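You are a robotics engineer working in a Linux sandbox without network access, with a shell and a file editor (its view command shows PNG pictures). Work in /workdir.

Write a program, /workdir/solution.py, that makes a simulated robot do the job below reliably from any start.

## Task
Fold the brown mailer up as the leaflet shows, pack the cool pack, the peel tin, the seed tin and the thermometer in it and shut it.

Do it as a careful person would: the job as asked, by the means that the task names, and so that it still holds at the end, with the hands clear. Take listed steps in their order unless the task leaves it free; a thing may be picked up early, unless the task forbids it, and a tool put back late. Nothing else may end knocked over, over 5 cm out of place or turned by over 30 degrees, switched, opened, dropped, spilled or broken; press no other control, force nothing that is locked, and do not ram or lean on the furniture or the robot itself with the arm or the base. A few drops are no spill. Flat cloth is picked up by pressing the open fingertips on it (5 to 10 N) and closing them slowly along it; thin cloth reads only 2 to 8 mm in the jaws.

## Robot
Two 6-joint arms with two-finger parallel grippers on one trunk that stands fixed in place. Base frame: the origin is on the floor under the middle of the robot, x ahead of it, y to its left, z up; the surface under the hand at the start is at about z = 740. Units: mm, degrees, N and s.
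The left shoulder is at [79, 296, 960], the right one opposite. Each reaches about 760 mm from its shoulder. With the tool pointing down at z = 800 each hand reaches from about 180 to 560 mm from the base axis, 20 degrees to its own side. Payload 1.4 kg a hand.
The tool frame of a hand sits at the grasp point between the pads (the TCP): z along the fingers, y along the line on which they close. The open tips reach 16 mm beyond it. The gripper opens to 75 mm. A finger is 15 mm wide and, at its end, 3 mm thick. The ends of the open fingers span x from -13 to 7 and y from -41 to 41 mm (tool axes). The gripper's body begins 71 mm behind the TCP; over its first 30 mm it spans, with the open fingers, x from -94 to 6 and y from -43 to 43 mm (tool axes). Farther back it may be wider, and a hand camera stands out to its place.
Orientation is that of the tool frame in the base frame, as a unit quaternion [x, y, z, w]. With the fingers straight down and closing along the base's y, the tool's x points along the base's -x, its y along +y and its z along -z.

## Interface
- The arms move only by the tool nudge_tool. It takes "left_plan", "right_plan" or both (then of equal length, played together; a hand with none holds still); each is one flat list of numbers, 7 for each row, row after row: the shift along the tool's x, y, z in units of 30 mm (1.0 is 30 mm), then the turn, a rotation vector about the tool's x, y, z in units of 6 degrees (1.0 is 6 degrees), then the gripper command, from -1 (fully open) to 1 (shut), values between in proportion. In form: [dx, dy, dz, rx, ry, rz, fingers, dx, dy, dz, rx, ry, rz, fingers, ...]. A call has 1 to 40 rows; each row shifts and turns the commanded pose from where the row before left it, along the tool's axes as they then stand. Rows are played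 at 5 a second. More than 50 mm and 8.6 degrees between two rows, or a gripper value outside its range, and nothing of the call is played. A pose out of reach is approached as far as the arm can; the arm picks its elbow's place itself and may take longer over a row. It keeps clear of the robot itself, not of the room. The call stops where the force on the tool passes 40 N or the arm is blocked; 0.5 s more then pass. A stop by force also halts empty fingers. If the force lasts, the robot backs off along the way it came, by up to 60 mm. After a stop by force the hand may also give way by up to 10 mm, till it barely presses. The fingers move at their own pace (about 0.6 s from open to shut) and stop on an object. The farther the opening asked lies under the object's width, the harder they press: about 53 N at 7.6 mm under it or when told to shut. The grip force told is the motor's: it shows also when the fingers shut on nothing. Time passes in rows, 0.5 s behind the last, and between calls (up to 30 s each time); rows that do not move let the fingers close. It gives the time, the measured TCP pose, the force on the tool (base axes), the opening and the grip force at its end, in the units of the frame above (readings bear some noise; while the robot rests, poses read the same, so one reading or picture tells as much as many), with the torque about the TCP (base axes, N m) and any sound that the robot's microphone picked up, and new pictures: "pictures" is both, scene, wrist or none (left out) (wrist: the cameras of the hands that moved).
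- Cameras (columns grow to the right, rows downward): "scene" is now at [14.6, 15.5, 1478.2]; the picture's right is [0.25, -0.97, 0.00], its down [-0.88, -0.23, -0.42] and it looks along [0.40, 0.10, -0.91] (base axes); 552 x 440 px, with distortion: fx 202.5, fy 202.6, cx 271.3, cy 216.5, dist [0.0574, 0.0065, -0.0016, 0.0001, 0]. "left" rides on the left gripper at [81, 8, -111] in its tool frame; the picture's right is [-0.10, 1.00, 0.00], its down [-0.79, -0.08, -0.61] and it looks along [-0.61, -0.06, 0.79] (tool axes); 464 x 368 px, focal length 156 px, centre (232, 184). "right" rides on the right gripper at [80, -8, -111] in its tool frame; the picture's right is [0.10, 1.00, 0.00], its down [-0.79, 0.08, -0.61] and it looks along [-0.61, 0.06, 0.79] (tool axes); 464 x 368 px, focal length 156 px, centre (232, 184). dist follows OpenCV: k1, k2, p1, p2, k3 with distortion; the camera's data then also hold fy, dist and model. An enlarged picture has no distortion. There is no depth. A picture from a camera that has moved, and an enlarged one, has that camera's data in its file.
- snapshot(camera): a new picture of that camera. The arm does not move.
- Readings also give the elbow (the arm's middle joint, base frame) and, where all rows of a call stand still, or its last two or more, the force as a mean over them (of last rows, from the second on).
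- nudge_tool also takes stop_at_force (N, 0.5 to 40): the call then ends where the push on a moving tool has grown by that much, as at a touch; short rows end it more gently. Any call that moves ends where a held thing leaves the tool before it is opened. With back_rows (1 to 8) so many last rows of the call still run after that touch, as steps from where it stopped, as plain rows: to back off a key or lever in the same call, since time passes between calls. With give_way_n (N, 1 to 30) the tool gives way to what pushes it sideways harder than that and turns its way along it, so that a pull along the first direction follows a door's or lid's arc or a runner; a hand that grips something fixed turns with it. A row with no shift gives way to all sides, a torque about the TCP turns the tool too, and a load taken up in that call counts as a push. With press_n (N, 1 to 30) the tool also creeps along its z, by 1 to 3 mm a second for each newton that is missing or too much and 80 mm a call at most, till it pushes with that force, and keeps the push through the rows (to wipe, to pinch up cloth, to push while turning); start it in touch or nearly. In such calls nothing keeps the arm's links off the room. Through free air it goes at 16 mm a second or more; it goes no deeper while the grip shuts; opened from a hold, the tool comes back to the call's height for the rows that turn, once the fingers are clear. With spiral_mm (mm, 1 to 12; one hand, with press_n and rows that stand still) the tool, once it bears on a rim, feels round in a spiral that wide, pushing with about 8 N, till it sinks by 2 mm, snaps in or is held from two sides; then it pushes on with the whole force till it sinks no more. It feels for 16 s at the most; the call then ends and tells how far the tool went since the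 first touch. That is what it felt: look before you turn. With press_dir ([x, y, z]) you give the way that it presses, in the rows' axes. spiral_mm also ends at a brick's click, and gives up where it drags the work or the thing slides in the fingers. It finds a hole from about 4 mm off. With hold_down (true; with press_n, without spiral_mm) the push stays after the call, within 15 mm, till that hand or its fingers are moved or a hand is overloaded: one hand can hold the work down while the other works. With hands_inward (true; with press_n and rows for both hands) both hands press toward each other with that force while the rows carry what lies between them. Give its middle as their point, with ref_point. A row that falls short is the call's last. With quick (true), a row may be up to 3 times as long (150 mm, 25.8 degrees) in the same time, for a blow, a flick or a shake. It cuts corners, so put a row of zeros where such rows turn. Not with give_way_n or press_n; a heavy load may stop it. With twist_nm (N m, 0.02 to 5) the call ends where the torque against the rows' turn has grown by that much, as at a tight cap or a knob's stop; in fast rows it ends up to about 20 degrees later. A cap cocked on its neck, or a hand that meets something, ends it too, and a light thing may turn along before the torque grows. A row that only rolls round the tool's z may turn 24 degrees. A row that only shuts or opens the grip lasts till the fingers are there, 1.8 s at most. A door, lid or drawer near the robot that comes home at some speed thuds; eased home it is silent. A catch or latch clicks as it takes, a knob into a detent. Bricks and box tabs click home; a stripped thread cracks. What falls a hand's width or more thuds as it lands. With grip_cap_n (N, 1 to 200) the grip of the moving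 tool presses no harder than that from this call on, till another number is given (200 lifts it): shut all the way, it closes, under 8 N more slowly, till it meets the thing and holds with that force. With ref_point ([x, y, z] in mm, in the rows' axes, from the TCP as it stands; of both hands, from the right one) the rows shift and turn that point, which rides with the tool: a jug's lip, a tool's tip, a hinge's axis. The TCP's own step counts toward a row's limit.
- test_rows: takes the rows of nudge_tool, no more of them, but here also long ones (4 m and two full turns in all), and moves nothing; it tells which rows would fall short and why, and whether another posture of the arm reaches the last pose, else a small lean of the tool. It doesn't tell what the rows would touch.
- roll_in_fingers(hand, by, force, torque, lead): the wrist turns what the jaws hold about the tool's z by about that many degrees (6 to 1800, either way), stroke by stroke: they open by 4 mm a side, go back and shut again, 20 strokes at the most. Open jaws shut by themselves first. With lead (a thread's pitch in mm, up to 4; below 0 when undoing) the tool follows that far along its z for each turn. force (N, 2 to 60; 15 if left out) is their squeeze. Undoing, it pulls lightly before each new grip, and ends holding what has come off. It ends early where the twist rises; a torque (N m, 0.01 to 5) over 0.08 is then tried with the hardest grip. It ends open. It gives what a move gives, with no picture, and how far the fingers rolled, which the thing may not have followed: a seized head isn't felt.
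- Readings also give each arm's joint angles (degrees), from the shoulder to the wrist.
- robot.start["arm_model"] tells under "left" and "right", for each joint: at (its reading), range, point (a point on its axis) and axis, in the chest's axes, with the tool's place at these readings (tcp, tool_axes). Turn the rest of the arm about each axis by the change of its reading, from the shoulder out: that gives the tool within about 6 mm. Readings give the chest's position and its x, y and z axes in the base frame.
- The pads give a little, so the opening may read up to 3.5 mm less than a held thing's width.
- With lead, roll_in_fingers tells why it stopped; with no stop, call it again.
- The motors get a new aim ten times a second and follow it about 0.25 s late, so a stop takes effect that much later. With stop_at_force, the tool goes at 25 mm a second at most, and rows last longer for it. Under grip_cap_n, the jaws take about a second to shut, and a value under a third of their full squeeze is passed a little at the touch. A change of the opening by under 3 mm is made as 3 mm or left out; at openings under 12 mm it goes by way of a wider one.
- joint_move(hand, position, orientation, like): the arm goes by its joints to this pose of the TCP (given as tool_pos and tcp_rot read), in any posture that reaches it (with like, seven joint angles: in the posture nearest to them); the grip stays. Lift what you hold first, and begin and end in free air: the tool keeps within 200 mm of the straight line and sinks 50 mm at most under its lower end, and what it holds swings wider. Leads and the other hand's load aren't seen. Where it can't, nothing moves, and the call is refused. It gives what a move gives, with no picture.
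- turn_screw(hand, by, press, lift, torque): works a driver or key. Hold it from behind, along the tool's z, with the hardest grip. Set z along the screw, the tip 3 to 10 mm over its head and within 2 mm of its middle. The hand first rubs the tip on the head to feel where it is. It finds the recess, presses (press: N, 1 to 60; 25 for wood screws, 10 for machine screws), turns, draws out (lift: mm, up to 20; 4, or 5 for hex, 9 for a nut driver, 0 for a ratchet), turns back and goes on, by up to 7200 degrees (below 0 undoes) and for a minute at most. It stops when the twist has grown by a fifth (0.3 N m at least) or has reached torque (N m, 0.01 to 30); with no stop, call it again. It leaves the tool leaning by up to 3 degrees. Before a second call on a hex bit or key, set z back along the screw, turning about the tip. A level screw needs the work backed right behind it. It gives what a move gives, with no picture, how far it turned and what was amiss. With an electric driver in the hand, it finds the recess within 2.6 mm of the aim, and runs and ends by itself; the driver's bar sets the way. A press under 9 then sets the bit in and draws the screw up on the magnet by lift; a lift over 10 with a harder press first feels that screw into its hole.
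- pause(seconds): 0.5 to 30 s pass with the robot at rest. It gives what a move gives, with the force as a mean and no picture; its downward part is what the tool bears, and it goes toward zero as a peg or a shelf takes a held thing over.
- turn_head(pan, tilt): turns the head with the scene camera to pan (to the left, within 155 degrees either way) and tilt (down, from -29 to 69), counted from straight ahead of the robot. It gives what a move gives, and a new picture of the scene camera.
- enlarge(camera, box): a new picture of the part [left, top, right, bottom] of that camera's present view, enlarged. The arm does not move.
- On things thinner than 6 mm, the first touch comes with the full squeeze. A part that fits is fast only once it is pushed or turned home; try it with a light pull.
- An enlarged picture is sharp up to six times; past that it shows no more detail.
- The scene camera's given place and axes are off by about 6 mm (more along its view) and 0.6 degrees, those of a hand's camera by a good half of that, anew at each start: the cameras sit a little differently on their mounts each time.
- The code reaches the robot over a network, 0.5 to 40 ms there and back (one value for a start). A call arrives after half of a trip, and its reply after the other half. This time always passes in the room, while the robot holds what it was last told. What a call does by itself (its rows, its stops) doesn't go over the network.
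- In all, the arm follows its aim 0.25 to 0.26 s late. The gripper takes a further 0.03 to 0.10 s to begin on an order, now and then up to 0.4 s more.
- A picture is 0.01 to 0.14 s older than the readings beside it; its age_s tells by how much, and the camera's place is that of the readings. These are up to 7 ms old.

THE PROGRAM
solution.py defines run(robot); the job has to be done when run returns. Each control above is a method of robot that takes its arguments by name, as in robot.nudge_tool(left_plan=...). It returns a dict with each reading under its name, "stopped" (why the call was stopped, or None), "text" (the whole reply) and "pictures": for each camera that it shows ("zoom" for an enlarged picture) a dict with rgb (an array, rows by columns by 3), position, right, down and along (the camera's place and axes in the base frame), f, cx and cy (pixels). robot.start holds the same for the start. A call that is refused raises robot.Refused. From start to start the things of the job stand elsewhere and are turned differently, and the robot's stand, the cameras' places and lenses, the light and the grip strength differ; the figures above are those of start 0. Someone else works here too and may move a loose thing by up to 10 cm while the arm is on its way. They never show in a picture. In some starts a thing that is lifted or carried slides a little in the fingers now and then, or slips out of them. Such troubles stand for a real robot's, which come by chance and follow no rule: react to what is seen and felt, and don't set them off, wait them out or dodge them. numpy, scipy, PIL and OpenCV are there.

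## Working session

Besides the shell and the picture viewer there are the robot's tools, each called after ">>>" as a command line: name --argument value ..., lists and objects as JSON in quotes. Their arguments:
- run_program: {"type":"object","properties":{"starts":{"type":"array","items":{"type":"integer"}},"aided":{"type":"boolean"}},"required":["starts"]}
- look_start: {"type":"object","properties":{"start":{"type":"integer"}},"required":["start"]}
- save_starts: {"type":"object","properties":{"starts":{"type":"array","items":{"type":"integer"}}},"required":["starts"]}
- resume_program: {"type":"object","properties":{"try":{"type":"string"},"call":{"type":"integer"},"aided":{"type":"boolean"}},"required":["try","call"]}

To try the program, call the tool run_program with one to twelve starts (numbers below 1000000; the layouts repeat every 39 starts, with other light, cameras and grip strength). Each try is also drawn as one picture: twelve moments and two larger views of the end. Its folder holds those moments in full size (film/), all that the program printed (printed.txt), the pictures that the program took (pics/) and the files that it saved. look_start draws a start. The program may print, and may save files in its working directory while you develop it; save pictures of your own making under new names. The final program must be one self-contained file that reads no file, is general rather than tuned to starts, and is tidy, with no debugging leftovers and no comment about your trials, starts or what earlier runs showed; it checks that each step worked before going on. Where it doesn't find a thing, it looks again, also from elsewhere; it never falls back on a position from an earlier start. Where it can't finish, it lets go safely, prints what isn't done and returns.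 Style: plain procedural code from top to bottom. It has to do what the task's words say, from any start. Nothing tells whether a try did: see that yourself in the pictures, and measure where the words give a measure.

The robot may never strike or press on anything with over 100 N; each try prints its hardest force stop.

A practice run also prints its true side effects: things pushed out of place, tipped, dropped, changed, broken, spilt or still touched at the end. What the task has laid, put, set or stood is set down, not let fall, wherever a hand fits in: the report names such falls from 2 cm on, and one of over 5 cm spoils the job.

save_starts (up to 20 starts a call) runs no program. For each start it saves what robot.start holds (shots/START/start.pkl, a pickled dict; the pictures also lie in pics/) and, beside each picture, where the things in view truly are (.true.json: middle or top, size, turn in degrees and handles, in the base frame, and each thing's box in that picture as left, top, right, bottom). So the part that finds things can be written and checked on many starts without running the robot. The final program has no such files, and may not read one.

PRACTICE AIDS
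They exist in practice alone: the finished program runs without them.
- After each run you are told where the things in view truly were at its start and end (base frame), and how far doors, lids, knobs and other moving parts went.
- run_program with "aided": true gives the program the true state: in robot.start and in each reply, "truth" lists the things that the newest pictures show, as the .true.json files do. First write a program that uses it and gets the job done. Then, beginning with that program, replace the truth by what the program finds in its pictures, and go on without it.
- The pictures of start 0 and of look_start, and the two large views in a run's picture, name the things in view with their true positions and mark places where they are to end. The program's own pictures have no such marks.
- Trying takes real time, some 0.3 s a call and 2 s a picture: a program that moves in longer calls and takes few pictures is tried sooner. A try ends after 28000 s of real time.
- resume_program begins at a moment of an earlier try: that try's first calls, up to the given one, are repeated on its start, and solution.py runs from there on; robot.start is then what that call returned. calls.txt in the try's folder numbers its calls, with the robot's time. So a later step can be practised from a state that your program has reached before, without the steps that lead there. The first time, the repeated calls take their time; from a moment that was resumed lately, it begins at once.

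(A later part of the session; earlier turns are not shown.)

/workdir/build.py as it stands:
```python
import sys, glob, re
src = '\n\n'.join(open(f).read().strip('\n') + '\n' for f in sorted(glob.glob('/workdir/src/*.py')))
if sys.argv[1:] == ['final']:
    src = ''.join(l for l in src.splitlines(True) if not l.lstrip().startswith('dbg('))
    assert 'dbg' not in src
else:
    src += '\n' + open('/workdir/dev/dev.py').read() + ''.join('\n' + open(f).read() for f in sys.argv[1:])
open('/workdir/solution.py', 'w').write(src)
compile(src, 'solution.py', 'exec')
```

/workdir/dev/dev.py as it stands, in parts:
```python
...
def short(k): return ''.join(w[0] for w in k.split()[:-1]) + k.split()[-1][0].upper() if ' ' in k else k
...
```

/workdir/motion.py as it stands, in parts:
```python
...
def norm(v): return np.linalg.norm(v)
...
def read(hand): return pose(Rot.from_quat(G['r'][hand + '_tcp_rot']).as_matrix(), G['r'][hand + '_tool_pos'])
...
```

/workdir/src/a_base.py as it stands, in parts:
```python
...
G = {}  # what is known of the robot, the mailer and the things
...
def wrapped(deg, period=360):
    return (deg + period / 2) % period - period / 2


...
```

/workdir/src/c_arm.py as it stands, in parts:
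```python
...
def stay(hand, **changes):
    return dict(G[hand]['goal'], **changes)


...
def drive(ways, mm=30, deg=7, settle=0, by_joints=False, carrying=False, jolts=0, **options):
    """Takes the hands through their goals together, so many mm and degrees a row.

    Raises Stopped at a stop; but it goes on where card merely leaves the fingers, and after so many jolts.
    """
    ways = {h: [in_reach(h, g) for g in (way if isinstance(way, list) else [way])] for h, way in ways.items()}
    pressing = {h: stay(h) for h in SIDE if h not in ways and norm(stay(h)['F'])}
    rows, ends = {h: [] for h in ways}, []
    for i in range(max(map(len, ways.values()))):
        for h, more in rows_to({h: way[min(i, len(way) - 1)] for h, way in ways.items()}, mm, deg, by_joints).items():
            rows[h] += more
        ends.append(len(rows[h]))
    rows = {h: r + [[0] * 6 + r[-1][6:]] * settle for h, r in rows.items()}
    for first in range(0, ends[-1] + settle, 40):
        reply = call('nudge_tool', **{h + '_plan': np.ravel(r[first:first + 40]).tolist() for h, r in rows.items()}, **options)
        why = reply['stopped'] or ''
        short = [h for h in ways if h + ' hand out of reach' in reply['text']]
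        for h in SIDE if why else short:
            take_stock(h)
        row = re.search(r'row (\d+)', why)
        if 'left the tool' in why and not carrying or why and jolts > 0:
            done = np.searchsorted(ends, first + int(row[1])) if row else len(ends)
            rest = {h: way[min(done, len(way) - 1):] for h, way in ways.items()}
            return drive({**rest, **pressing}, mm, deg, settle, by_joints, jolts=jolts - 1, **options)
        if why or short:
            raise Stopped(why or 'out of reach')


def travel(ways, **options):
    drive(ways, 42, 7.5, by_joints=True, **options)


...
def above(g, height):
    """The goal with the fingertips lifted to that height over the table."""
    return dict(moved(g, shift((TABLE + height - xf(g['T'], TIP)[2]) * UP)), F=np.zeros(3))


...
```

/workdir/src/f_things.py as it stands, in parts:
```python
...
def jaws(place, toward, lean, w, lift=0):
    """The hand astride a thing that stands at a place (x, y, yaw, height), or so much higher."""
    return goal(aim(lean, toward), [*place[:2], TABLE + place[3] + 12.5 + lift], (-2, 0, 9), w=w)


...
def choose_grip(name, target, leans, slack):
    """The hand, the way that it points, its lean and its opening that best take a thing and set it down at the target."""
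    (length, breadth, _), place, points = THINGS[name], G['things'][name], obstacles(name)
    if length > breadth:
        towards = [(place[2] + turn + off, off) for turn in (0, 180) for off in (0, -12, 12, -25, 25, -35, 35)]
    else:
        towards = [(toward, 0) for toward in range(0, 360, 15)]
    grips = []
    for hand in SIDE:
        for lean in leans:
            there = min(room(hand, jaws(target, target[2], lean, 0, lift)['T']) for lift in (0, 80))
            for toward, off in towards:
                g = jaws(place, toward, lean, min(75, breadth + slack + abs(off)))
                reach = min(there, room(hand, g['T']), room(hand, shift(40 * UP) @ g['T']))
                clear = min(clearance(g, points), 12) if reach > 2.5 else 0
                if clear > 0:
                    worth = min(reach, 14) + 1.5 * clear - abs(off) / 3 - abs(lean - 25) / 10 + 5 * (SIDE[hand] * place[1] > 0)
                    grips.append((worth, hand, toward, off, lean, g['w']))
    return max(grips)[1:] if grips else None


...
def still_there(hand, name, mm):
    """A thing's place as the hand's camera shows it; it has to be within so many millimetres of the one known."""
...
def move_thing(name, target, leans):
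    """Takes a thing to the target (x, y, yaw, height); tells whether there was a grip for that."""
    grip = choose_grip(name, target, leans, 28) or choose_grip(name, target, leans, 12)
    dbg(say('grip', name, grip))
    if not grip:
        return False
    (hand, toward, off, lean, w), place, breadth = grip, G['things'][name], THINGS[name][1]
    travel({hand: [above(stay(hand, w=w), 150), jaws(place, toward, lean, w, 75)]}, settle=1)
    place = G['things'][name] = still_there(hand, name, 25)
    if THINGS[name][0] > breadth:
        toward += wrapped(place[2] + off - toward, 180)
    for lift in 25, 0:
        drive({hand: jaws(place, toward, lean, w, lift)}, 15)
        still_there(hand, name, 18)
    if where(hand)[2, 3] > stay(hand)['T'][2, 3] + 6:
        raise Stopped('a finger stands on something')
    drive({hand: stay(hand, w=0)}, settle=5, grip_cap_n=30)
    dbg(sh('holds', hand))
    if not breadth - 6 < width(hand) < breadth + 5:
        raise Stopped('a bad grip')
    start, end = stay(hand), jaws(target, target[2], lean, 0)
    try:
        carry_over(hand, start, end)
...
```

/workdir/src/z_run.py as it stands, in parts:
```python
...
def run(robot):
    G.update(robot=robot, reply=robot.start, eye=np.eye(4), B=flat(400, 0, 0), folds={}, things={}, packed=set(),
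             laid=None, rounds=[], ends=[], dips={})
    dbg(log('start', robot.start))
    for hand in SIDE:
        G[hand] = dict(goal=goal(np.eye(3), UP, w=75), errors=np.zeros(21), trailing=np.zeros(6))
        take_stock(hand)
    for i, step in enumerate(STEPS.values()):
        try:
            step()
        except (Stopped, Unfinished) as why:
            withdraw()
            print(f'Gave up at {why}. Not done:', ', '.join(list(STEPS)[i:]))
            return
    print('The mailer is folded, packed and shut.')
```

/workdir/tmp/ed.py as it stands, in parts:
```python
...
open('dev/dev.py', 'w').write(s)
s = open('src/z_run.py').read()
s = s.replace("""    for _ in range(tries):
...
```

```bash
cd /workdir; python3 - <<'E'
s=open('src/f_things.py').read()
s=s.replace("""    for lift in 25, 0:
        drive({hand: jaws(place, toward, lean, w, lift)}, 15)
        still_there(hand, name, 18)
""","""    G['grips'].append((place[:2], hand, toward))
    drive({hand: jaws(place, toward, lean, w, 25)}, 15)
    still_there(hand, name, 18)
    drive({hand: jaws(place, toward, lean, w)}, 15)
""")
s=s.replace("""    G['grips'].append((place[:2], hand, toward))
    drive({hand: jaws(place, toward, lean, w, 25)}, 15)""","""    drive({hand: jaws(place, toward, lean, w, 25)}, 15)""")
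s=s.replace("""    travel({hand: [above(stay(hand, w=w), 150), jaws(place, toward, lean, w, 75)]}, settle=1)
""","""    G['grips'].append((place[:2], hand, toward))
    travel({hand: [above(stay(hand, w=w), 150), jaws(place, toward, lean, w, 75)]}, settle=1)
""")
s=s.replace("""                    grips.append((worth, hand, toward, off, lean, g['w']))
""","""                    tried = sum(norm(p - place[:2]) < 15 and h == hand and abs(wrapped(t - toward)) < 20 for p, h, t in G['grips'])
                    grips.append((worth - 6 * tried, hand, toward, off, lean, g['w']))
""")
open('src/f_things.py','w').write(s)
s=open('src/c_arm.py').read()
s=s.replace("""        if 'left the tool' in why and not carrying or why and jolts > 0:
            done = np.searchsorted(ends, first + int(row[1])) if row else len(ends)
""","""        detour = short and by_joints and not why and jolts == 0
        if 'left the tool' in why and not carrying or why and jolts > 0 or detour:
            done = np.searchsorted(ends, first + (int(row[1]) if row else 40))
""")
s=s.replace("""    Raises Stopped at a stop; but it goes on where card merely leaves the fingers, and after so many jolts.
""","""    Raises Stopped at a stop; but it goes on where card merely leaves the fingers, after so many jolts,
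    and once where a way by the joints falls short.
""")
open('src/c_arm.py','w').write(s)
s=open('src/z_run.py').read()
s=s.replace("laid=None, rounds=[], ends=[], dips={})","laid=None, grips=[], rounds=[], ends=[], dips={})")
open('src/z_run.py','w').write(s)
E
cat src/d_sight.py src/e_calibrate.py
```

```text
# ---------------------------------------------------------------- pictures

def camera(p):
    return pose(Rotation.from_matrix(np.transpose([p['right'], p['down'], p['along']])).as_matrix(), p['position'])


def project(p, X):
    """The pixels of points in a picture."""
    d = xf(inv(p['pose']), X)
    return d[..., :2] / np.maximum(d[..., 2:], 1) * p['f'] + [p['cx'] - .5, p['cy'] - .5]


def on_table(p):
    """The point of the table's plane that each pixel shows."""
    rows, cols = np.indices(p['rgb'].shape[:2]) + .5
    d = np.dstack([(cols - p['cx']) / p['f'], (rows - p['cy']) / p['f'], np.ones_like(cols)]) @ p['pose'][:3, :3].T
    return p['pose'][:3, 3] + d * (TABLE - p['pose'][2, 3]) / np.minimum(d[..., 2:], -.01)


def zoom(centre, radius):
    """The head camera's picture of what lies within that radius of a point."""
    head = G['head']
    size = head['size']
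    half = size * np.clip(head['f'] * radius / xf(inv(head['pose']), centre)[2] / size[0], 1 / 12, .49)
    middle = np.clip(project(head, centre), half, size - half)
    p = call('enlarge', camera='scene', box=[*(middle - half), *(middle + half)])['pictures']['zoom']
    return dict(p, pose=camera(p) @ G['eye'])


def overview():
    return zoom([430, 0, TABLE], 740)


def hand_view(hand):
    p = call('snapshot', camera=hand)['pictures'][hand]
    return dict(p, pose=where(hand) @ mount(hand, G[hand]['errors']))


def blur(image, px):
    return cv2.GaussianBlur(np.float32(image), (0, 0), px)


def sample(image, q):
    return map_coordinates(image, [q[..., 1], q[..., 0]], order=1)


def grid(*ranges):
    return np.stack(np.meshgrid(*ranges, indexing='ij'), -1).reshape(-1, len(ranges))


def tints(p):
    """Brightness, red against blue and green against both, as logarithms."""
    r, g, b = np.log(blur(p['rgb'], .7) + 4).transpose(2, 0, 1)
    return np.dstack([(r + g + b) / 3, r - b, g - (r + b) / 2])


def arms_in(p):
    """The pixels in which an arm or the robot's stand may be."""
    mask = np.uint8(on_table(p)[..., 0] < 200)
    for hand in SIDE:
        T, P, _ = forward(hand, inverse(hand, reading(hand))[0])
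        fingers, rod = xf(T, [[0, -25, -10], [0, 25, -10]]), xf(T, [[0, 0, -118], [85, 0, -114]])
        for a, b, r in (P[2], P[3], 55), (P[3], P[4], 60), (P[5], xf(T, [-44, 0, -70]), 64), (*fingers, 30), (*rod, 22):
            for c in np.linspace(a, b, 8):
                cv2.circle(mask, project(p, c).astype(int), int(r * p['f'] / max(xf(inv(p['pose']), c)[2], 60)), 1, -1)
    return mask > 0


def against_table(p):
    """The tints, counted from those of the bare table in the same picture."""
    t = tints(p)
    bare = (on_table(p)[..., 0] > G['edge'] + 6) & (abs(t[..., :2] - G['grey'][:2]) < [.7, .15]).all(2)
    return t - (np.median(t[bare], 0) if bare.sum() > 500 else G['grey'])


def survey_table(p):
    """Finds the table's colour and its near edge."""
    t, X, arms = tints(p), on_table(p), arms_in(p)
    middle = t[(abs(X[..., 0] - 480) < 110) & (abs(X[..., 1]) < 520) & ~arms]
    G['grey'] = np.median(middle[abs(middle[:, 1] - np.percentile(middle[:, 1], 25)) < .1], 0)
    bare = (abs(t[..., :2] - G['grey'][:2]) < [.5, .13]).all(2)
    xs = np.arange(440, 203, -4)
    q = project(p, grid(xs, np.arange(-520, 521, 5), [TABLE]))
    share = sample(np.float32(bare & ~arms), q).reshape(len(xs), -1).sum(1) / sample(np.float32(~arms), q).reshape(len(xs), -1).sum(1)
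    G['edge'] = next((x for x, s in zip(xs, share) if s < .3), xs[-1])


def placed(points, places):
    """A set of points at each of many places (x, y, yaw) on the table."""
    (u, v, z), x, y, c, s = points.T, places[:, :1], places[:, 1:2], cs(places[:, 2:]), sn(places[:, 2:])
    return np.dstack([x + c * u - s * v, y + s * u + c * v, TABLE + z + 0 * x])


def gathered(p, image, points, places):
    """For each place, the mean of an image at the points."""
    return sample(image, project(p, placed(points, places))).mean(1)


def edge_strength(J, q, d):
    """How plain an edge is at the pixels q that runs in the directions d."""
    xx, xy, yy = (sample(j, q) for j in J)
    tx, ty = np.moveaxis(d, -1, 0) / (norm(d, axis=-1) + 1e-6)
    across, along = xx * ty * ty - 2 * xy * tx * ty + yy * tx * tx, xx * tx * tx + 2 * xy * tx * ty + yy * ty * ty
    return np.sqrt(np.maximum(across - .3 * along, 0))


def edge_tensor(t):
    gx, gy = (cv2.Sobel(t[..., :2], -1, *d, scale=1 / 8) for d in ((1, 0), (0, 1)))
    return [blur((a * b).sum(2), 1.2) for a, b in ((gx, gx), (gx, gy), (gy, gy))]


# ---------------------------------------------------------------- finding the mailer and the angles of its creases

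LOOPS = [np.array([(u, v, CARD / 2) for u, v in panel[3]]) for panel in PANELS.values()]
EDGE_AT = np.c_[EDGE, np.full(len(EDGE), CARD / 2), np.ones(len(EDGE))]
EDGE_ALONG = np.c_[-EDGE_OUT[:, 1], EDGE_OUT[:, 0], np.zeros((len(EDGE), 2))]


def card_points(folds, step=18):
    """Points spread over the card as it is folded."""
    P = grid(np.arange(-207, 208, step), np.arange(-108, 271, step), [CARD / 2])
    return np.concatenate([xf(F, P[panel_at(P[:, :2]) == i + 1]) for i, F in enumerate(frames(folds).values())])


def evidence(p):
    """What speaks for card at each pixel, the edges there, and whether the pixel is free of the arms."""
    t = against_table(p)
    brown = np.clip((t[..., 1] - .22) / .1, -1, 1)
    arms = cv2.morphologyEx(np.uint8((brown < -.3) & arms_in(p)), cv2.MORPH_OPEN, np.ones((5, 5)))
    known = 1 - blur(cv2.dilate(arms, np.ones((7, 7))), 1)
    return brown * known * np.where(on_table(p)[..., 0] > G['edge'] + 6, 1, brown < 0), edge_tensor(t), known


def agreement(p, seen, B, folds):
    """How well the outline and the visible edges of the mailer, so placed and folded, match a picture."""
    brown, J, known = seen
    F = B @ np.array(list(frames(folds).values()))
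    mask = np.zeros(brown.shape, np.uint8)
    for T, loop in zip(F, LOOPS):
        cv2.fillPoly(mask, [np.int32(project(p, xf(T, loop)) * 16)], 1, shift=4)
    X, D = (np.einsum('nij,nj->ni', F[EDGE_PANEL], A) for A in (EDGE_AT, EDGE_ALONG))
    eye, S = (inv(F) @ p['pose'][:, 3])[:, None, :3], X @ inv(F)[:, :3].transpose(0, 2, 1)
    t = (CARD / 2 - eye[..., 2]) / (S[..., 2] - eye[..., 2])
    met = panel_at(eye[..., :2] + t[..., None] * (S - eye)[..., :2]) == np.arange(1, len(F) + 1)[:, None]
    q = project(p, X[:, :3])
    d = project(p, (X + D)[:, :3]) - q
    weight = ~(met & (t < .995)).any(0) * sample(known, q) * np.where(EDGE_GAP > 1, 4, 1.2) * norm(d, axis=1)
    drawn = np.zeros(brown.shape, np.float32)
    np.add.at(drawn, tuple(np.clip(q[:, ::-1] + .5, 0, np.array(brown.shape) - 1).astype(int).T), weight)
    weight /= np.maximum(5 * sample(blur(drawn, 2), q), 1)  # an edge of the picture counts once, however many lie on it
    return weight @ (np.tanh(edge_strength(J, q, d) / .09) - .4) + .15 * cv2.mean(brown, mask)[0] * cv2.countNonZero(mask)


def fit_mailer(p, seen, B, folds, free):
    """The place and folds that match best; free gives the creases that may have changed, each with its range."""
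    names = list(free)
    start = np.r_[place_of(B), [folds.get(name, 0) for name in names]]
    low, high = np.array([(-1e4, 1e4)] * 3 + list(free.values())).T
    ways = list(np.diag([1, 1, .5] + [1] * len(names)))
    ways += [ways[3 + names.index(PANELS[name][0])] - ways[3 + i] for i, name in enumerate(names)
             if PANELS[name][0] in names and PANELS[name][2] == PANELS[PANELS[name][0]][2]]
    if 'back' in names:  # the floor shifts under walls whose tops stay
        ways.append(np.r_[B[:2, 1], 0, [{'front': -1.2, 'back': .8, 'lid': -.6}.get(name, 0) for name in names]] / 3)

    def state(x):
        return flat(*x[:3]), {**folds, **dict(zip(names, x[3:]))}

    def scan(x, way, steps):
        return max(np.unique(np.clip(x + np.outer(steps, way), low, high), axis=0),
                   key=lambda x: agreement(p, seen, *state(x)) - 3 * np.log(1 + ((x - start)[3:] / 10) ** 2).sum())

    x = start
    for step in 4, 2, 1.5, .7, .3:
        for _ in range(12):
            before = x
            for way in ways[:3]:
                x = scan(x, way, step * np.arange(-2, 3))
            if (x == before).all():
                break
        for way in ways[3:] if step < 4 else []:
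            x = scan(x, way, np.arange(-99, 100, 3) if step > 1 else step * np.arange(-4, 5))
    return state(x)


def search_mailer(p, turns):
    """Looks for the mailer all over the table, turned by up to so many degrees from how it lay."""
    places = grid(np.arange(220, 640, 16), np.arange(-320, 360, 16), place_of(G['B'])[2] + np.arange(-turns, turns + 1, 9))
    brown, points = blur(evidence(p)[0], 2), card_points(G['folds'])
    scores = np.concatenate([gathered(p, brown, points, part) for part in np.array_split(places, 30)])
    mailer_is_at(flat(*places[scores.argmax()]))


def mailer_view():
    X = xf(G['B'], card_points(G['folds']))
    middle = (X.min(0) + X.max(0)) / 2
    return zoom(middle, 1.25 * norm(X - middle, axis=1).max() + 40)


def look(free=None):
    """Measures where the mailer is and how the free creases stand."""
    dbg(G.update(free=free))
    for turns in 27, 180, 180, 0:
        p = mailer_view()
        seen = evidence(p)
        B, folds = fit_mailer(p, seen, G['B'], G['folds'], free or {})
        points, place = card_points(folds), place_of(B)[None]
        cover = gathered(p, seen[0], points, place)[0] / (gathered(p, abs(seen[0]), points, place)[0] + .02)
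        dbg(cover < .85 and say('COVER %.2f' % cover))
        if cover > .7:
            moved_by = gap(B, G['B'])
            mailer_is_at(B)
            G['folds'] = folds
            dbg(report('look', free))
            return moved_by
        if turns:
            go_home(out=480)
            search_mailer(overview(), turns)
    raise Unfinished('the mailer is not to be found')
# ---------------------------------------------------------------- calibrating the arms and cameras on the flat blank

FINGER_ENDS = np.array([[6, -39, 15.5], [6, 39, 15.5]])
ARM_SPREAD = np.array([1, 1, 1, 2, 2, 2, 3, 3, 3, .35, .35, .35, 1e-3, .04, .1, .3, .4, .5, 4, 4, 1])
EYE_SPREAD = np.array([6, 6, 10, .01, .01, .01])
# postures for the left hand's views: offset from the blank, height, turn of the hand, its lean, and where to
FIRST_VIEWS = [(0, 90, 850, -10, 10, -40), (20, 0, 820, -70, 25, -70), (-30, 30, 820, 30, 20, -20), (30, -10, 850, -30, 35, -50)]
SECOND_VIEWS = [(0, 130, 825, 0, 55, -90), (0, 70, 830, -110, 25, -100), (0, -20, 820, 0, 8, 0), (-10, 60, 820, 0, 35, -60)]


def fit_outline(p, B):
    """The camera's pose in the flat blank's frame, the weights of that pose, and the share of the outline matched."""
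    rgb, C, free = p['rgb'].astype(float), inv(B) @ p['pose'], EDGE_GAP > 8
    warm, bright = blur(rgb[..., 0] - np.exp(G['grey'][1]) * rgb[..., 2], .6), rgb.sum(2)
    X = np.c_[EDGE[free], np.full(free.sum(), CARD)]

    def pixels(points, change=np.zeros(6)):
        return project(dict(p, pose=C @ twist(change)), points)

    for reach in 24, 16, 10, 6, 4, 3, 3:
        q = pixels(X)
        n = (pixels(X + EDGE_ALONG[free, :3] / 2) - q) @ [[0, 1], [-1, 0]]
        n /= norm(n, axis=1)[:, None] + 1e-9
        offsets = np.arange(-reach - 3, reach + 3.1, .5)
        Q = q[:, None] + n[:, None] * offsets[:, None]
        c, light = (map_coordinates(image, [Q[..., 1], Q[..., 0]], order=1, mode='nearest') for image in (warm, bright))
        step = (c[:, 4:-8] - c[:, 8:-4]) * (light[:, 12:] > .45 * light[:, :-12])
        best = step[:, 1:-1].argmax(1) + 1
        a, b, c = (step[np.arange(len(q)), best + k] for k in (-1, 0, 1))
        off = offsets[6:-6][best] + .5 * np.clip(.5 * (a - c) / np.minimum(a - 2 * b + c, -1e-6), -1, 1)
        shown = (xf(inv(C), X)[:, 2] > 20) & ((q > 3) & (q < np.array(rgb.shape[1::-1]) - 4)).all(1)
        found = shown & (b > .25 * np.percentile(b, 80))
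        J = np.transpose([((pixels(X, d) - q) * n).sum(1) / d.sum() for d in np.diag([.1] * 3 + [1e-3] * 3)])
        x = np.zeros(6)
        for k in range(1, 9):
            w = found / (1 + ((off - J @ x) / max(.35, reach / 3 / k)) ** 2) ** 2
            H = J.T @ (J * w[:, None]) + np.diag([1e-3] * 3 + [20] * 3) * reach
            x = np.linalg.solve(H, J.T @ (w * off))
        C = C @ twist(x)
    weights = inv(np.linalg.cholesky(.6 * inv(H) + np.diag([.5] * 3 + [np.radians(.08)] * 3) ** 2))
    return C, weights, (found & (abs(off - J @ x) < 1)).sum() / max(shown.sum(), 100)


def finger_end(p, guess):
    """The pixel of a dark fingertip near where it is expected, or None."""
    scale = p['f'] / 156.5
    left, top = np.round(guess - 11 * scale).astype(int).clip(0)
    part = blur(p['rgb'].mean(2), .8)[top:int(guess[1] + 11 * scale), left:int(guess[0] + 11 * scale)]
    dark, light = np.percentile(part, 4), np.median(part[:len(part) // 4])
    labels = cv2.connectedComponents(np.uint8(part < (dark + light) / 2))[1]
    rows, cols = np.nonzero(labels == max(labels[-1], key=lambda k: k and (labels == k).sum()))
    if light > dark + 15 and rows.min() > 0:
        return np.array([left + cols[rows < rows.min() + 2 * scale].mean(), top + rows.min() - .5])


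def hand_views(hand, postures):
    """The hand camera's poses over the blank in several postures, and where the fingertips are in its picture."""
    s, views, close = SIDE[hand], [], []
    x, y = np.clip(xf(G['B'], MIDDLE)[:2], (350, -130), (440, 130))
    for dx, dy, z, turn, lean, toward in postures:
        R = rot([sn(s * toward), -cs(s * toward), 0], lean) @ aim(0, s * turn)
        travel({hand: goal(R, [x + dx, y + s * dy, z], (0, 0, 0), w=75)}, settle=1)
        C, weights, share = fit_outline(hand_view(hand), G['B'])
        dbg(share < .5 and say('view', hand, '%.2f' % share))
        if share > .4:
            q = inverse(hand, reading(hand))[0]
            views.append((hand, (q, weight_torques(hand, q)), C, weights))
        if z < 840:
            close.append(call('enlarge', camera=hand, box=[168, 113, 296, 214.5])['pictures']['zoom'])
    go_home(hand)
    p = dict(close[0], rgb=np.max([c['rgb'] for c in close], 0), pose=MOUNT[hand])
    ends = [(hand, dict(p, rgb=None), X, finger_end(p, project(p, X))) for X in FINGER_ENDS]
    return views, [end for end in ends if end[3] is not None]


def calibrate(postures):
    """Adds a round of views of the blank, and finds the errors of the arms and the head camera from all rounds."""
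    (views, ends), (more_views, more_ends) = hand_views('left', postures), hand_views('right', postures)
    if look()[0] > 5 or min(len(views), len(more_views)) < 2:
        raise Stopped('the blank did not lie still')
    p = mailer_view()
    G['rounds'].append((place_of(G['B']), views + more_views + [('head', camera(p), *fit_outline(p, G['B'])[:2])]))
    G['ends'] += ends + more_ends

    def unpack(x):
        blanks = [flat(*place + 20 * change) for (place, _), change in zip(G['rounds'], x[48:].reshape(-1, 3))]
        return {'left': x[:21] * ARM_SPREAD, 'right': x[21:42] * ARM_SPREAD}, twist(x[42:48] * EYE_SPREAD), blanks

    def misfit(x):
        (errors, eye, blanks), rest = unpack(x), [x]
        for B, (_, seen) in zip(blanks, G['rounds']):
            for by, read, C, weights in seen:
                T = read @ eye if by == 'head' else true_pose(by, errors[by], *read) @ mount(by, errors[by])
                E = inv(B @ C) @ T
                rest.append(weights @ np.r_[E[:3, 3], rotvec(E[:3, :3])])
        for hand, close, X, pixel in G['ends']:
            rest.append((project(dict(close, pose=mount(hand, errors[hand])), X) - pixel) * 450 / close['f'])
        return np.concatenate(rest)

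    best = least_squares(misfit, np.zeros(48 + 3 * len(G['rounds'])), loss='soft_l1', f_scale=2.5, max_nfev=15)
    errors, G['eye'], (*_, G['B']) = unpack(best.x)
    for hand in SIDE:
        G[hand]['errors'] = errors[hand]
    dbg(say('calibrated', len(views + more_views), len(G['ends']), 'cost %.0f' % best.cost, 'eye', G['eye'][:3, 3], np.degrees(rotvec(G['eye'][:3, :3])), errors['left'][:6], errors['right'][:6]))
```

```bash
cd /workdir; cat src/g_blank.py src/i_lid.py
```

```text
# ---------------------------------------------------------------- sliding the flat blank

SPOTS = np.array([(s * u, v, CARD) for s in (1, -1) for u, v in
                  ((190, 33), (190, -33), (122, 0), (118, -85), (50, -90), (118, 85), (108, 180), (50, 170), (45, 250))])


def on_the_way(A, B, t):
    return between(A @ shift(MIDDLE), B @ shift(MIDDLE), t) @ shift(-MIDDLE)


def standing(hand, p):
    """Fingers about upright at a point of the table."""
    out = p[:2] - [60, 300 * SIDE[hand]]
    return aim(np.clip((norm(out) - 455) / 4.5, 0, 28), azimuth(out))


def pressing_spots(B):
    """Two spots far apart on the blank that the hands can press, over the table, all the way to B.

    Neither may come so far toward the robot that it alone, should the other slip, would draw the blank off the table.
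    """
    paths = np.array([xf(on_the_way(G['B'], B, t), SPOTS) for t in (0, .5, 1)])
    safe = xf(G['B'], MIDDLE)[0] + paths[2, :, 0] - paths[0, :, 0] > min(G['edge'] + 25, xf(G['B'], MIDDLE)[0])
    ease = {h: safe * [min(min(room(h, goal(standing(h, p), p)['T']), (p[0] - G['edge'] - 15) / 2) for p in path)
                       for path in paths.transpose(1, 0, 2)] for h in SIDE}
    pairs = []
    for i, k in grid(range(len(SPOTS)), range(len(SPOTS))):
        apart, across = norm(SPOTS[i] - SPOTS[k]), (paths[:, i, 1] - paths[:, k, 1]).min()
        least = min(ease['left'][i], ease['right'][k], (across - 120) / 8)
        if apart > 255 and least > 3:
            pairs.append((min(least, 10) + apart / 15 - norm((SPOTS[i] + SPOTS[k]) / 2 - MIDDLE) / 12, i, k))
    return pairs and dict(zip(SIDE, SPOTS[list(max(pairs)[1:])]))


def slide(target):
    """Draws the blank toward the target with two fingertips, as far as one stroke goes."""
    A, turn = G['B'], wrapped(place_of(target)[2] - place_of(G['B'])[2])
    start, end = xf(A, MIDDLE), xf(target, MIDDLE)
    if abs(turn) > 30:
        end[0] = max(end[0], G['edge'] + 125)
    far = start[0] > end[0] + 50  # turned there, it might sweep what stands behind it
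    for most, share in (15 if far else 58, 1), (15 if far else 40, 1), (25, 1), (12, 1), (12, .5), (0, .3):
        middle = start + share * 1.08 * (end - start)
        B = pose(rot(UP, np.clip(turn + np.clip(turn, -7, 7), -most, most)) @ A[:3, :3], middle) @ shift(-MIDDLE)
        spots = pressing_spots(B)
        if spots:
            break
    else:
        raise Unfinished('the blank is out of reach')
    dbg(say('slide', place_of(B), spots))

    def press(hand, t, z=0, force=0, pull=0):
        p, ahead = (xf(on_the_way(A, B, k), spots[hand]) for k in (t, t + .01))
        R = standing(hand, p)
        return goal(R, p + z * UP, lowest(R), pull * (ahead - p) / (norm(ahead - p) + .05) - force * UP)

    travel({h: press(h, 0, 35) for h in SIDE})
    drive({h: [press(h, 0, 7), press(h, 0), press(h, 0, 0, 14)] for h in SIDE}, 10)
    drive({h: [stay(h)] * 3 + [press(h, t, 0, 14, 9) for t in np.linspace(0, 1, 6)] for h in SIDE}, 15, press_n=14)
    dbg(sh('slid', 'left'), sh('slid', 'right'))
    for h in SIDE:
        take_stock(h)
    drive({h: [drawn_back(stay(h), 0, up) for up in (8, 50)] for h in SIDE}, 15)
    G['B'] = on_the_way(A, B, .85)


def lies_at(target, mm, deg):
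    return (gap(G['B'] @ shift(MIDDLE / 2), target @ shift(MIDDLE / 2)) < (mm, deg)).all()


# ---------------------------------------------------------------- the front and back walls

def near_side():
    """The axis of the mailer that points at the robot."""
    return np.round(G['B'][:3, :3].T @ [-1, 0, 0] / 1.4)


def pinch_up(hand, flap, along, length, tilt=40, lean=0):
    """One fingertip in the crease, the other at the flap's edge; the hand tilts and takes the flap up."""
    out = np.array([*PANELS[flap][2], 0])
    crease = np.r_[PANELS[flap][1], CARD] + along * near_side()
    dip, wide = G['dips'].get(flap, -3.7), length + 13

    def way(angle, force=0, z=0, w=0, share=0):
        e = cs(angle) * out + sn(angle) * UP
        R = axes(sn(angle) * out - cs(angle) * UP, near_side()) @ rot([0, -1, 0], lean)
        point = (min(lean, 6), np.sign(R[:, 1] @ e) * (share - .5) * length, 16)
        return at_mailer(R, crease + share * length * e + z * UP, point, -force * UP, w)

    def level(force, z, w=wide):
        return way(dip, force, z - 1.4 - length / 2 * sn(dip), w, .5)

    travel({hand: level(0, 40)})
    drive({hand: [level(0, 8), level(0, 0), level(14, 0)]}, 8)
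    rise = bear(hand, 21)
    drive({hand: level(14, rise, 0)}, settle=5, jolts=1, grip_cap_n=13)
    dbg(sh('pinch %.1f' % dip, hand))
    first, angle = width(hand), 0
    for next_angle in 7, .6 * tilt, tilt:
        if width(hand) > length - 14:
            angle = next_angle
            drive({hand: way(angle, 16, rise)}, deg=6, grip_cap_n=13 if angle < 8 else 22)
            rise += bear(hand, 21) if angle < tilt else 0
    dbg(say('tilted', angle, width(hand)))
    if width(hand) > length - 14:
        call('pause', seconds=3)
        G['folds'][flap] = 19
    G['dips'][flap] = dip + (2 if first < length - 5 else -1.5)
    drive({hand: [way(angle / 2, 10, rise), way(angle / 2, 0, 5)]}, deg=6)
    drive({hand: way(angle / 2, 0, 8, wide)}, settle=1, grip_cap_n=200)
    drive({hand: way(angle / 2, 0, 60, wide)})


def hold(hand, R, spot, force=22, over=110):
    """Presses the mailer down with the shut fingertips, coming in so high over the spot."""
    def press(z, newtons=0):
        return at_mailer(R, spot + z * UP, lowest(R), -newtons * UP)

    travel({hand: [above(stay(hand, w=0), max(over, 150)), press(over)]})
    drive({hand: [press(40), press(10)]}, 25)
    drive({hand: [press(0), press(0, force - 6)]}, 5)
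    bear(hand, force)


def let_go(hand, back=0, up=110):
    drive({hand: [drawn_back(stay(hand), 0, 4), drawn_back(stay(hand), back, up)]}, 25)


def poke(wall, r, z, lean, F=(0, 0)):
    """Shut fingers that point in over a wall's crease, their tip r outside it and z over the table."""
    out = np.array([*PANELS[wall][2], 0])
    crease = np.r_[PANELS[wall][1], 0] - 24 * near_side()  # beside the front wall's thumb notch
    R = axes(-sn(lean) * out - cs(lean) * UP, near_side())
    return at_mailer(R, crease + r * out + z * UP, (0, -3 * np.sign(R[:, 1] @ out), 16), F[0] * out + F[1] * UP)


def behind(wall, angle, r, lean, force=0):
    """The fingertips on the outside of a wall that is folded by that angle."""
    return poke(wall, r * cs(angle) + 1.4 * sn(angle), 1.4 + r * sn(angle) - 1.4 * cs(angle), lean,
                (-force * sn(angle), force * cs(angle)))


def overfold(hand, wall, angles, leans, holder=None):
    """Pushes a wall far past upright and holds it there until the crease has set, so that it springs back upright."""
    def way(angle, force, r=0):
        return behind(wall, angle, r or 50 - angle / 25, np.interp(angle, angles, leans), force)

    drive({hand: [way(a, 1 + a / 25) for a in np.linspace(angles[0], 136, 9)]}, 10)
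    drive({hand: [way(*a) for a in np.linspace((136, 6.5), (146, 26 if holder else 20), 18)]}, jolts=3)  # slowly: the ears meet the floor
    if holder:
        let_go(holder, 70, 20)
        drive({hand: way(150, 30)})
    call('pause', seconds=8)
    dbg(peek('peak'))
    drive({hand: [way(*a) for a in ((135, 5, 43), (120, 3, 41), (100, 1, 39), (80, 0, 38), (70, 0, 38))]}, 15)
    drive({hand: drawn_back(stay(hand), 40, 20)})
    G['folds'].update({wall: 85, **{wall + ' ear' + end: -13 for end in END.values()}})


def raise_back(hand):
    """Gets under the raised tuck flap, lifts the lid to start the back wall's crease, and then folds that wall."""
    hold(OTHER[hand], axes([0, sn(20), -cs(20)], near_side()), (-45 * near_side()[0], -15, CARD))
    travel({hand: poke('back', 250, 50, 57)})
    if fold('back') < 28:
        r = 167.5 + 31 * cs(fold('tuck'))
        drive({hand: [poke('back', *a) for a in ((234, 10, 57), (r + 5, 10, 57), (r + 1, 27, 68))]}, 10)
        drive({hand: [behind('back', a, r + 1, 80) for a in (17, 32, 46, 60, 40, 20)]}, 20)
        drive({hand: [poke('back', r, 34, 72), poke('back', 152, 28, 72)]}, 15)  # under the lid, which by now stands by itself
        dbg(peek('under'))
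        drive({hand: [behind('back', a, r, 80) for a, r in ((23, 152), (33, 150), (32, 110))]}, 20)
        drive({hand: [behind('back', a, 105 + a / 6, 80, 2) for a in (45, 60, 70, 80)]}, 20)
        dbg(peek('up'))
        drive({hand: [behind('back', a, 112, 80) for a in (60, 40)]}, 25)
    drive({hand: poke('back', 90, 24, 68)}, 25)
    drive({hand: poke('back', 43, 22, 68)}, 12)
    overfold(hand, 'back', [35, 50, 80, 146], [68, 76, 76, 45], OTHER[hand])
    G['folds']['lid'] = -25
    drive({hand: poke('back', 200, 70, 57)})


def raise_front(hand):
    travel({hand: poke('front', 85, 50, 50)})
    hold(OTHER[hand], axes([0, sn(7), -cs(7)], near_side()) @ rot([0, -1, 0], 12), (0, 13, CARD), 18, 260)
    drive({hand: [poke('front', 70, 10, 50), poke('front', 46, 10, 50)]}, 10)
    overfold(hand, 'front', [20, 50, 140], [50, 60, 60])
    let_go(OTHER[hand], up=260)
    travel({OTHER[hand]: above(home(OTHER[hand], 0), 260)})


def draw_round(target):
    """Takes the front wall between the fingers and draws the mailer over the table to the target."""
    A, hand = G['B'], 'left' if G['B'][0, 0] > 0 else 'right'
    R = axes(-UP, [-SIDE[hand], 0, 0]) @ rot([0, -1, 0], 18)

    def grip(t, z, w):
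        return moved(goal(R, [0, -57, z], w=w), on_the_way(A, target, t))

    travel({hand: [above(stay(hand), 260), grip(0, 260, 38)], OTHER[hand]: home(OTHER[hand], 0, 450)})
    drive({hand: grip(0, 85, 38)})
    drive({hand: grip(0, 25, 38)}, 20)
    drive({hand: grip(0, 25, 0)}, settle=3)
    if not 1 < width(hand) < 6:
        raise Stopped('the wall is not in the fingers')
    drive({hand: [grip(t, 27, 0) for t in np.linspace(0, 1, 8)]}, 20, 5, settle=1)
    mailer_is_at(target)
    drive({hand: [grip(1, 25, 0), grip(1, 25, 38)]}, settle=2)
    drive({hand: grip(1, 120, 38)})
# ---------------------------------------------------------------- the lid

def lid_frames(lid, tuck=0):
    return frames({'back': 89, 'lid': lid, 'tuck': tuck})


def at_wing(s, lid, angle, w, r=40, off=0):
    """The side's hand astride the lid's edge, one fingertip behind the wing when that is folded by the angle."""
    R, depth = axes([-s * sn(62) * cs(5), -cs(62), -sn(62) * sn(5)], FRONT), 3.5 + off
    p = [s * (82.2 + r * cs(angle) + depth * sn(angle)), 178, 1.4 + r * sn(angle) - depth * cs(angle)]
    return moved(goal(R, p, (0, (w / 2 + 1.5) * np.sign(R[2, 1]), 16), w=w), G['B'] @ lid_frames(lid)['lid'])


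def at_tuck(s, lid, tuck, w, off=0, force=0):
    """The side's hand astride the tuck flap, pushing down along the lid."""
    lean, F = 58 if s < 0 else 38, lid_frames(lid, max(tuck, 13 - lid))  # the arm cannot reach round from behind
    g = drawn_back(goal(axes([-s * sn(lean), -cs(lean), 0], FRONT), [18 * s, 240, 1.4], w=w), off)
    return dict(moved(g, G['B'] @ F['tuck']), F=-force * (G['B'] @ F['lid'])[:3, 1])


def at_front(s, z, w):
    return at_mailer(aim(42, 90 + 90 * s), [58 * s, -57, z], w=w)


def take_lid(s):
    """The hand of side s takes the front wall, and the other hand the tuck flap."""
    hand, holder, lid, tuck = HAND[s], HAND[-s], fold('lid'), fold('tuck')
    travel({holder: [above(stay(holder, w=70), 260), at_tuck(-s, lid, tuck, 70, 85)], hand: at_front(s, 95, 40)})
    drive({holder: at_tuck(-s, lid, tuck, 70), hand: at_front(s, 42, 40)}, 20)
    drive({holder: at_tuck(-s, lid, tuck, 0), hand: at_front(s, 42, 0)}, settle=3)
    dbg(sh('top', holder))
    if width(holder) < 1:
        raise Stopped('the tuck flap is not in the fingers')


def leave_lid(s, tuck):
    hand, holder = HAND[s], HAND[-s]
    drive({holder: at_tuck(-s, 5, tuck, 0)}, 15)
    drive({holder: at_tuck(-s, 5, tuck, 70), hand: stay(hand, w=40)}, settle=2)
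    drive({holder: at_tuck(-s, 5, tuck, 70, 70), hand: drawn_back(stay(hand), 70, 10)})
    G['folds'].update(lid=0, tuck=tuck)


def fold_wing(s):
    """While the other hand keeps the lid upright, squeezes the wing flat on it so that it springs back square."""
    hand, holder, tuck = HAND[s], HAND[-s], fold('tuck')
    take_lid(s)
    drive({holder: [at_tuck(-s, a, tuck, 0, 0, f) for a, f in zip(np.linspace(fold('lid'), 13, 4), (0, 4, 10, 18))]}, 15)
    drive({hand: at_front(s, 42, 40)}, settle=1)
    drive({hand: drawn_back(at_front(s, 42, 40), 80, 10)})
    G['folds']['lid'] = 10
    look({'lid': (2, 18)})
    lid = fold('lid')
    travel({hand: [moved(at_wing(s, lid, 0, 50, 130, -60), shift(20 * UP)), at_wing(s, lid, 0, 50, 85, 14)]})
    drive({hand: [at_wing(s, lid, 0, 50, 40, 12)] + [at_wing(s, lid, a, 50 + a / 7) for a in (0, 20, 40, 60, 80, 100, 115)]}, 12)
    drive({hand: [at_wing(s, lid, a, 40 * sn(a) + 3.5) for a in (120, 135, 150, 160)]}, 8, settle=2)
    call('pause', seconds=7)
    dbg(peek('wing'))
    drive({hand: [at_wing(s, lid, a, 40 * sn(a) + 8) for a in (140, 120, 100)]
           + [at_wing(s, lid, 80, 55), at_wing(s, lid, 80, 55, off=50)]}, 15)
    G['folds']['wing' + END[s]] = 92
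    leave_lid(s, tuck)


def fold_tuck():
    """Sets the tuck flap's crease."""
    take_lid(-1)
    first = (fold('lid') + 4, fold('tuck') + 10)
    drive({'right': [at_tuck(1, *a, 0) for a in (first, (8, 40), (0, 62), (-10, 83), (-20, 100))]}, 12, 5, settle=2)
    dbg(peek('tuck'))
    drive({'right': [at_tuck(1, *a, 0) for a in ((-10, 80), (5, 60), (22, 50))]}, 12, 5)
    leave_lid(-1, 50)


def lid_from_side():
    """Measures the lid and the tuck flap with the left hand's camera; from above they hide in the mailer's outline."""
    travel({'left': at_mailer(axes([sn(40), 0, -cs(40)], FRONT), [-140, 65, 165])}, settle=1)
    p = hand_view('left')
    G['folds'] = fit_mailer(p, evidence(p), G['B'], G['folds'], {'lid': (-20, 92), 'tuck': (0, 110)})[1]
    dbg(report('side', ['lid', 'tuck']))
    go_home('left')
    return fold('lid')


def tucking(lid, tuck, force=0, off=0, slack=0):
    """The right hand astride the lid's front crease: the near fingertip on the tuck flap, the far one on the lid."""
    F, lean = lid_frames(lid, tuck), lid - 27 + max(116 - tuck, 0) / 3
    R = axes([0, sn(lean), -cs(lean)], [1, 0, 0]) @ rot([0, -1, 0], 38)
    near, side = xf(F['tuck'], [0, 224 + np.interp(tuck, [50, 85], [39, 35]), -off]), np.sign(R[1, 1])
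    w = min(xf(inv(F['lid']), near)[2] / -(side * R[:, 1] @ F['lid'][:3, 2]) + slack, 66)
    return at_mailer(R, near, (6, -side * w / 2, 16), -force * F['lid'][:3, 1], w)


def on_lid(lid, force=0, off=0):
    """The left hand's fingertips on the lid."""
    F, R = lid_frames(lid)['lid'], axes([sn(35), 0, -cs(35)], FRONT)
    return at_mailer(R, xf(F, [-50, 186, -off]), lowest(R), force * F[:3, 2])


def hold_side_wall():
    hold('left', axes([sn(40), 0, -cs(40)], FRONT), (-90, -8, 60), 25, 60)


def open_lid():
    """Pushes a half shut lid upright again, with a fingertip between the wing and the tuck flap."""
    def way(lid, u, depth):
        return at_mailer(from_side(1, 68, 0), xf(lid_frames(lid)['lid'], [u, 227, depth]))

    lid = fold('lid')
    hold_side_wall()
    travel({'right': [above(stay('right', w=0), 170), way(lid, 130, 30)]})
    drive({'right': [way(lid, 64, 30)] + [way(a, 64, 14) for a in np.linspace(lid, -17, 6)]}, 15)
    dbg(sh('open', 'right'), peek('open'))
    drive({'right': [way(-5, 64, 14), way(8, 64, 30), way(8, 150, 30)]}, 20)
    let_go('left', 60, 40)
    G['folds']['lid'] = 5


def tuck_in():
    """Pinches the tuck flap in and brings it down behind the front wall; the left hand takes the lid over."""
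    lid, tuck = fold('lid'), fold('tuck')
    hold_side_wall()
    travel({'right': [above(stay('right'), 260), drawn_back(tucking(lid, tuck, 0, 12, 35), 50)]})
    drive({'right': [tucking(lid, tuck, 0, off, 35) for off in (12, 0)]}, 15)
    drive({'right': [tucking(max(a, lid), *more) for a, *more in
                     ((14, 58, 2, 0, 30), (19, 74, 4, 0, 22), (21, 90, 6, 0, 14), (22, 105, 7, 0, 8), (23, 118, 8, 0, 4), (25, 125, 5, 0, -4))]}, 8, 4, 1)
    dbg(sh('pinch', 'right'), peek('pinch'))
    if gap(where('right'), stay('right')['T'])[0] > 11 or not .5 < G['reply']['right_finger_force'] < 20:
        raise Stopped('the tuck flap has not folded')
    let_go('left', 70, 10)
    dbg(sh('alone', 'right'), peek('alone'))
    drive({'right': [tucking(a, 125, 1 + (a < 40), 0, -4) for a in (35, 50, 60, 68)]}, 8, 4)
    dbg(sh('68', 'right'), peek('68'))
    travel({'left': drawn_back(on_lid(68), 40)})
    drive({'left': [on_lid(68, 0, 10), on_lid(72, 5)]}, 8, settle=1)
    drive({'right': [tucking(70, 104, 0, 2, 22), drawn_back(tucking(70, 104, 0, 6, 22), 70)]}, 8, 4)
    dbg(sh('free', 'left'), peek('free'))


def press_lid(lid):
    drive({'left': [on_lid(a, force) for a, force in ((lid, 5), (90, 6), (90, 13))]}, 6)
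    go_home('right')
    call('pause', seconds=4)
    dbg(sh('90', 'left'), peek('90'))
    drive({'left': [on_lid(90, 0, off) for off in (5, 70)]}, 15)
    G['folds'].update(lid=90, tuck=90)


def shut_lid():
    """Does what the lid needs next, by how it stands."""
    lid = fold('lid')
    if lid > 64:
        travel({'left': [above(stay('left', w=0), 170), drawn_back(on_lid(lid), 40)]})
        press_lid(lid)
    elif lid > 24:
        open_lid()
    elif fold('tuck') < 38:
        fold_tuck()
    else:
        tuck_in()
        press_lid(80)
```

```bash
cd /workdir; python3 build.py; python3 ndry.py 3 2>&1 | tail -5
```

```text
   122 let_go TILTED right 14
   127 draw_round TILTED right 16
  !! 338 ('fold_tuck', 69, 18) {'hands': (9, ('fing3', 'fing3'), 15)}
The mailer is folded, packed and shut.
calls 365
```

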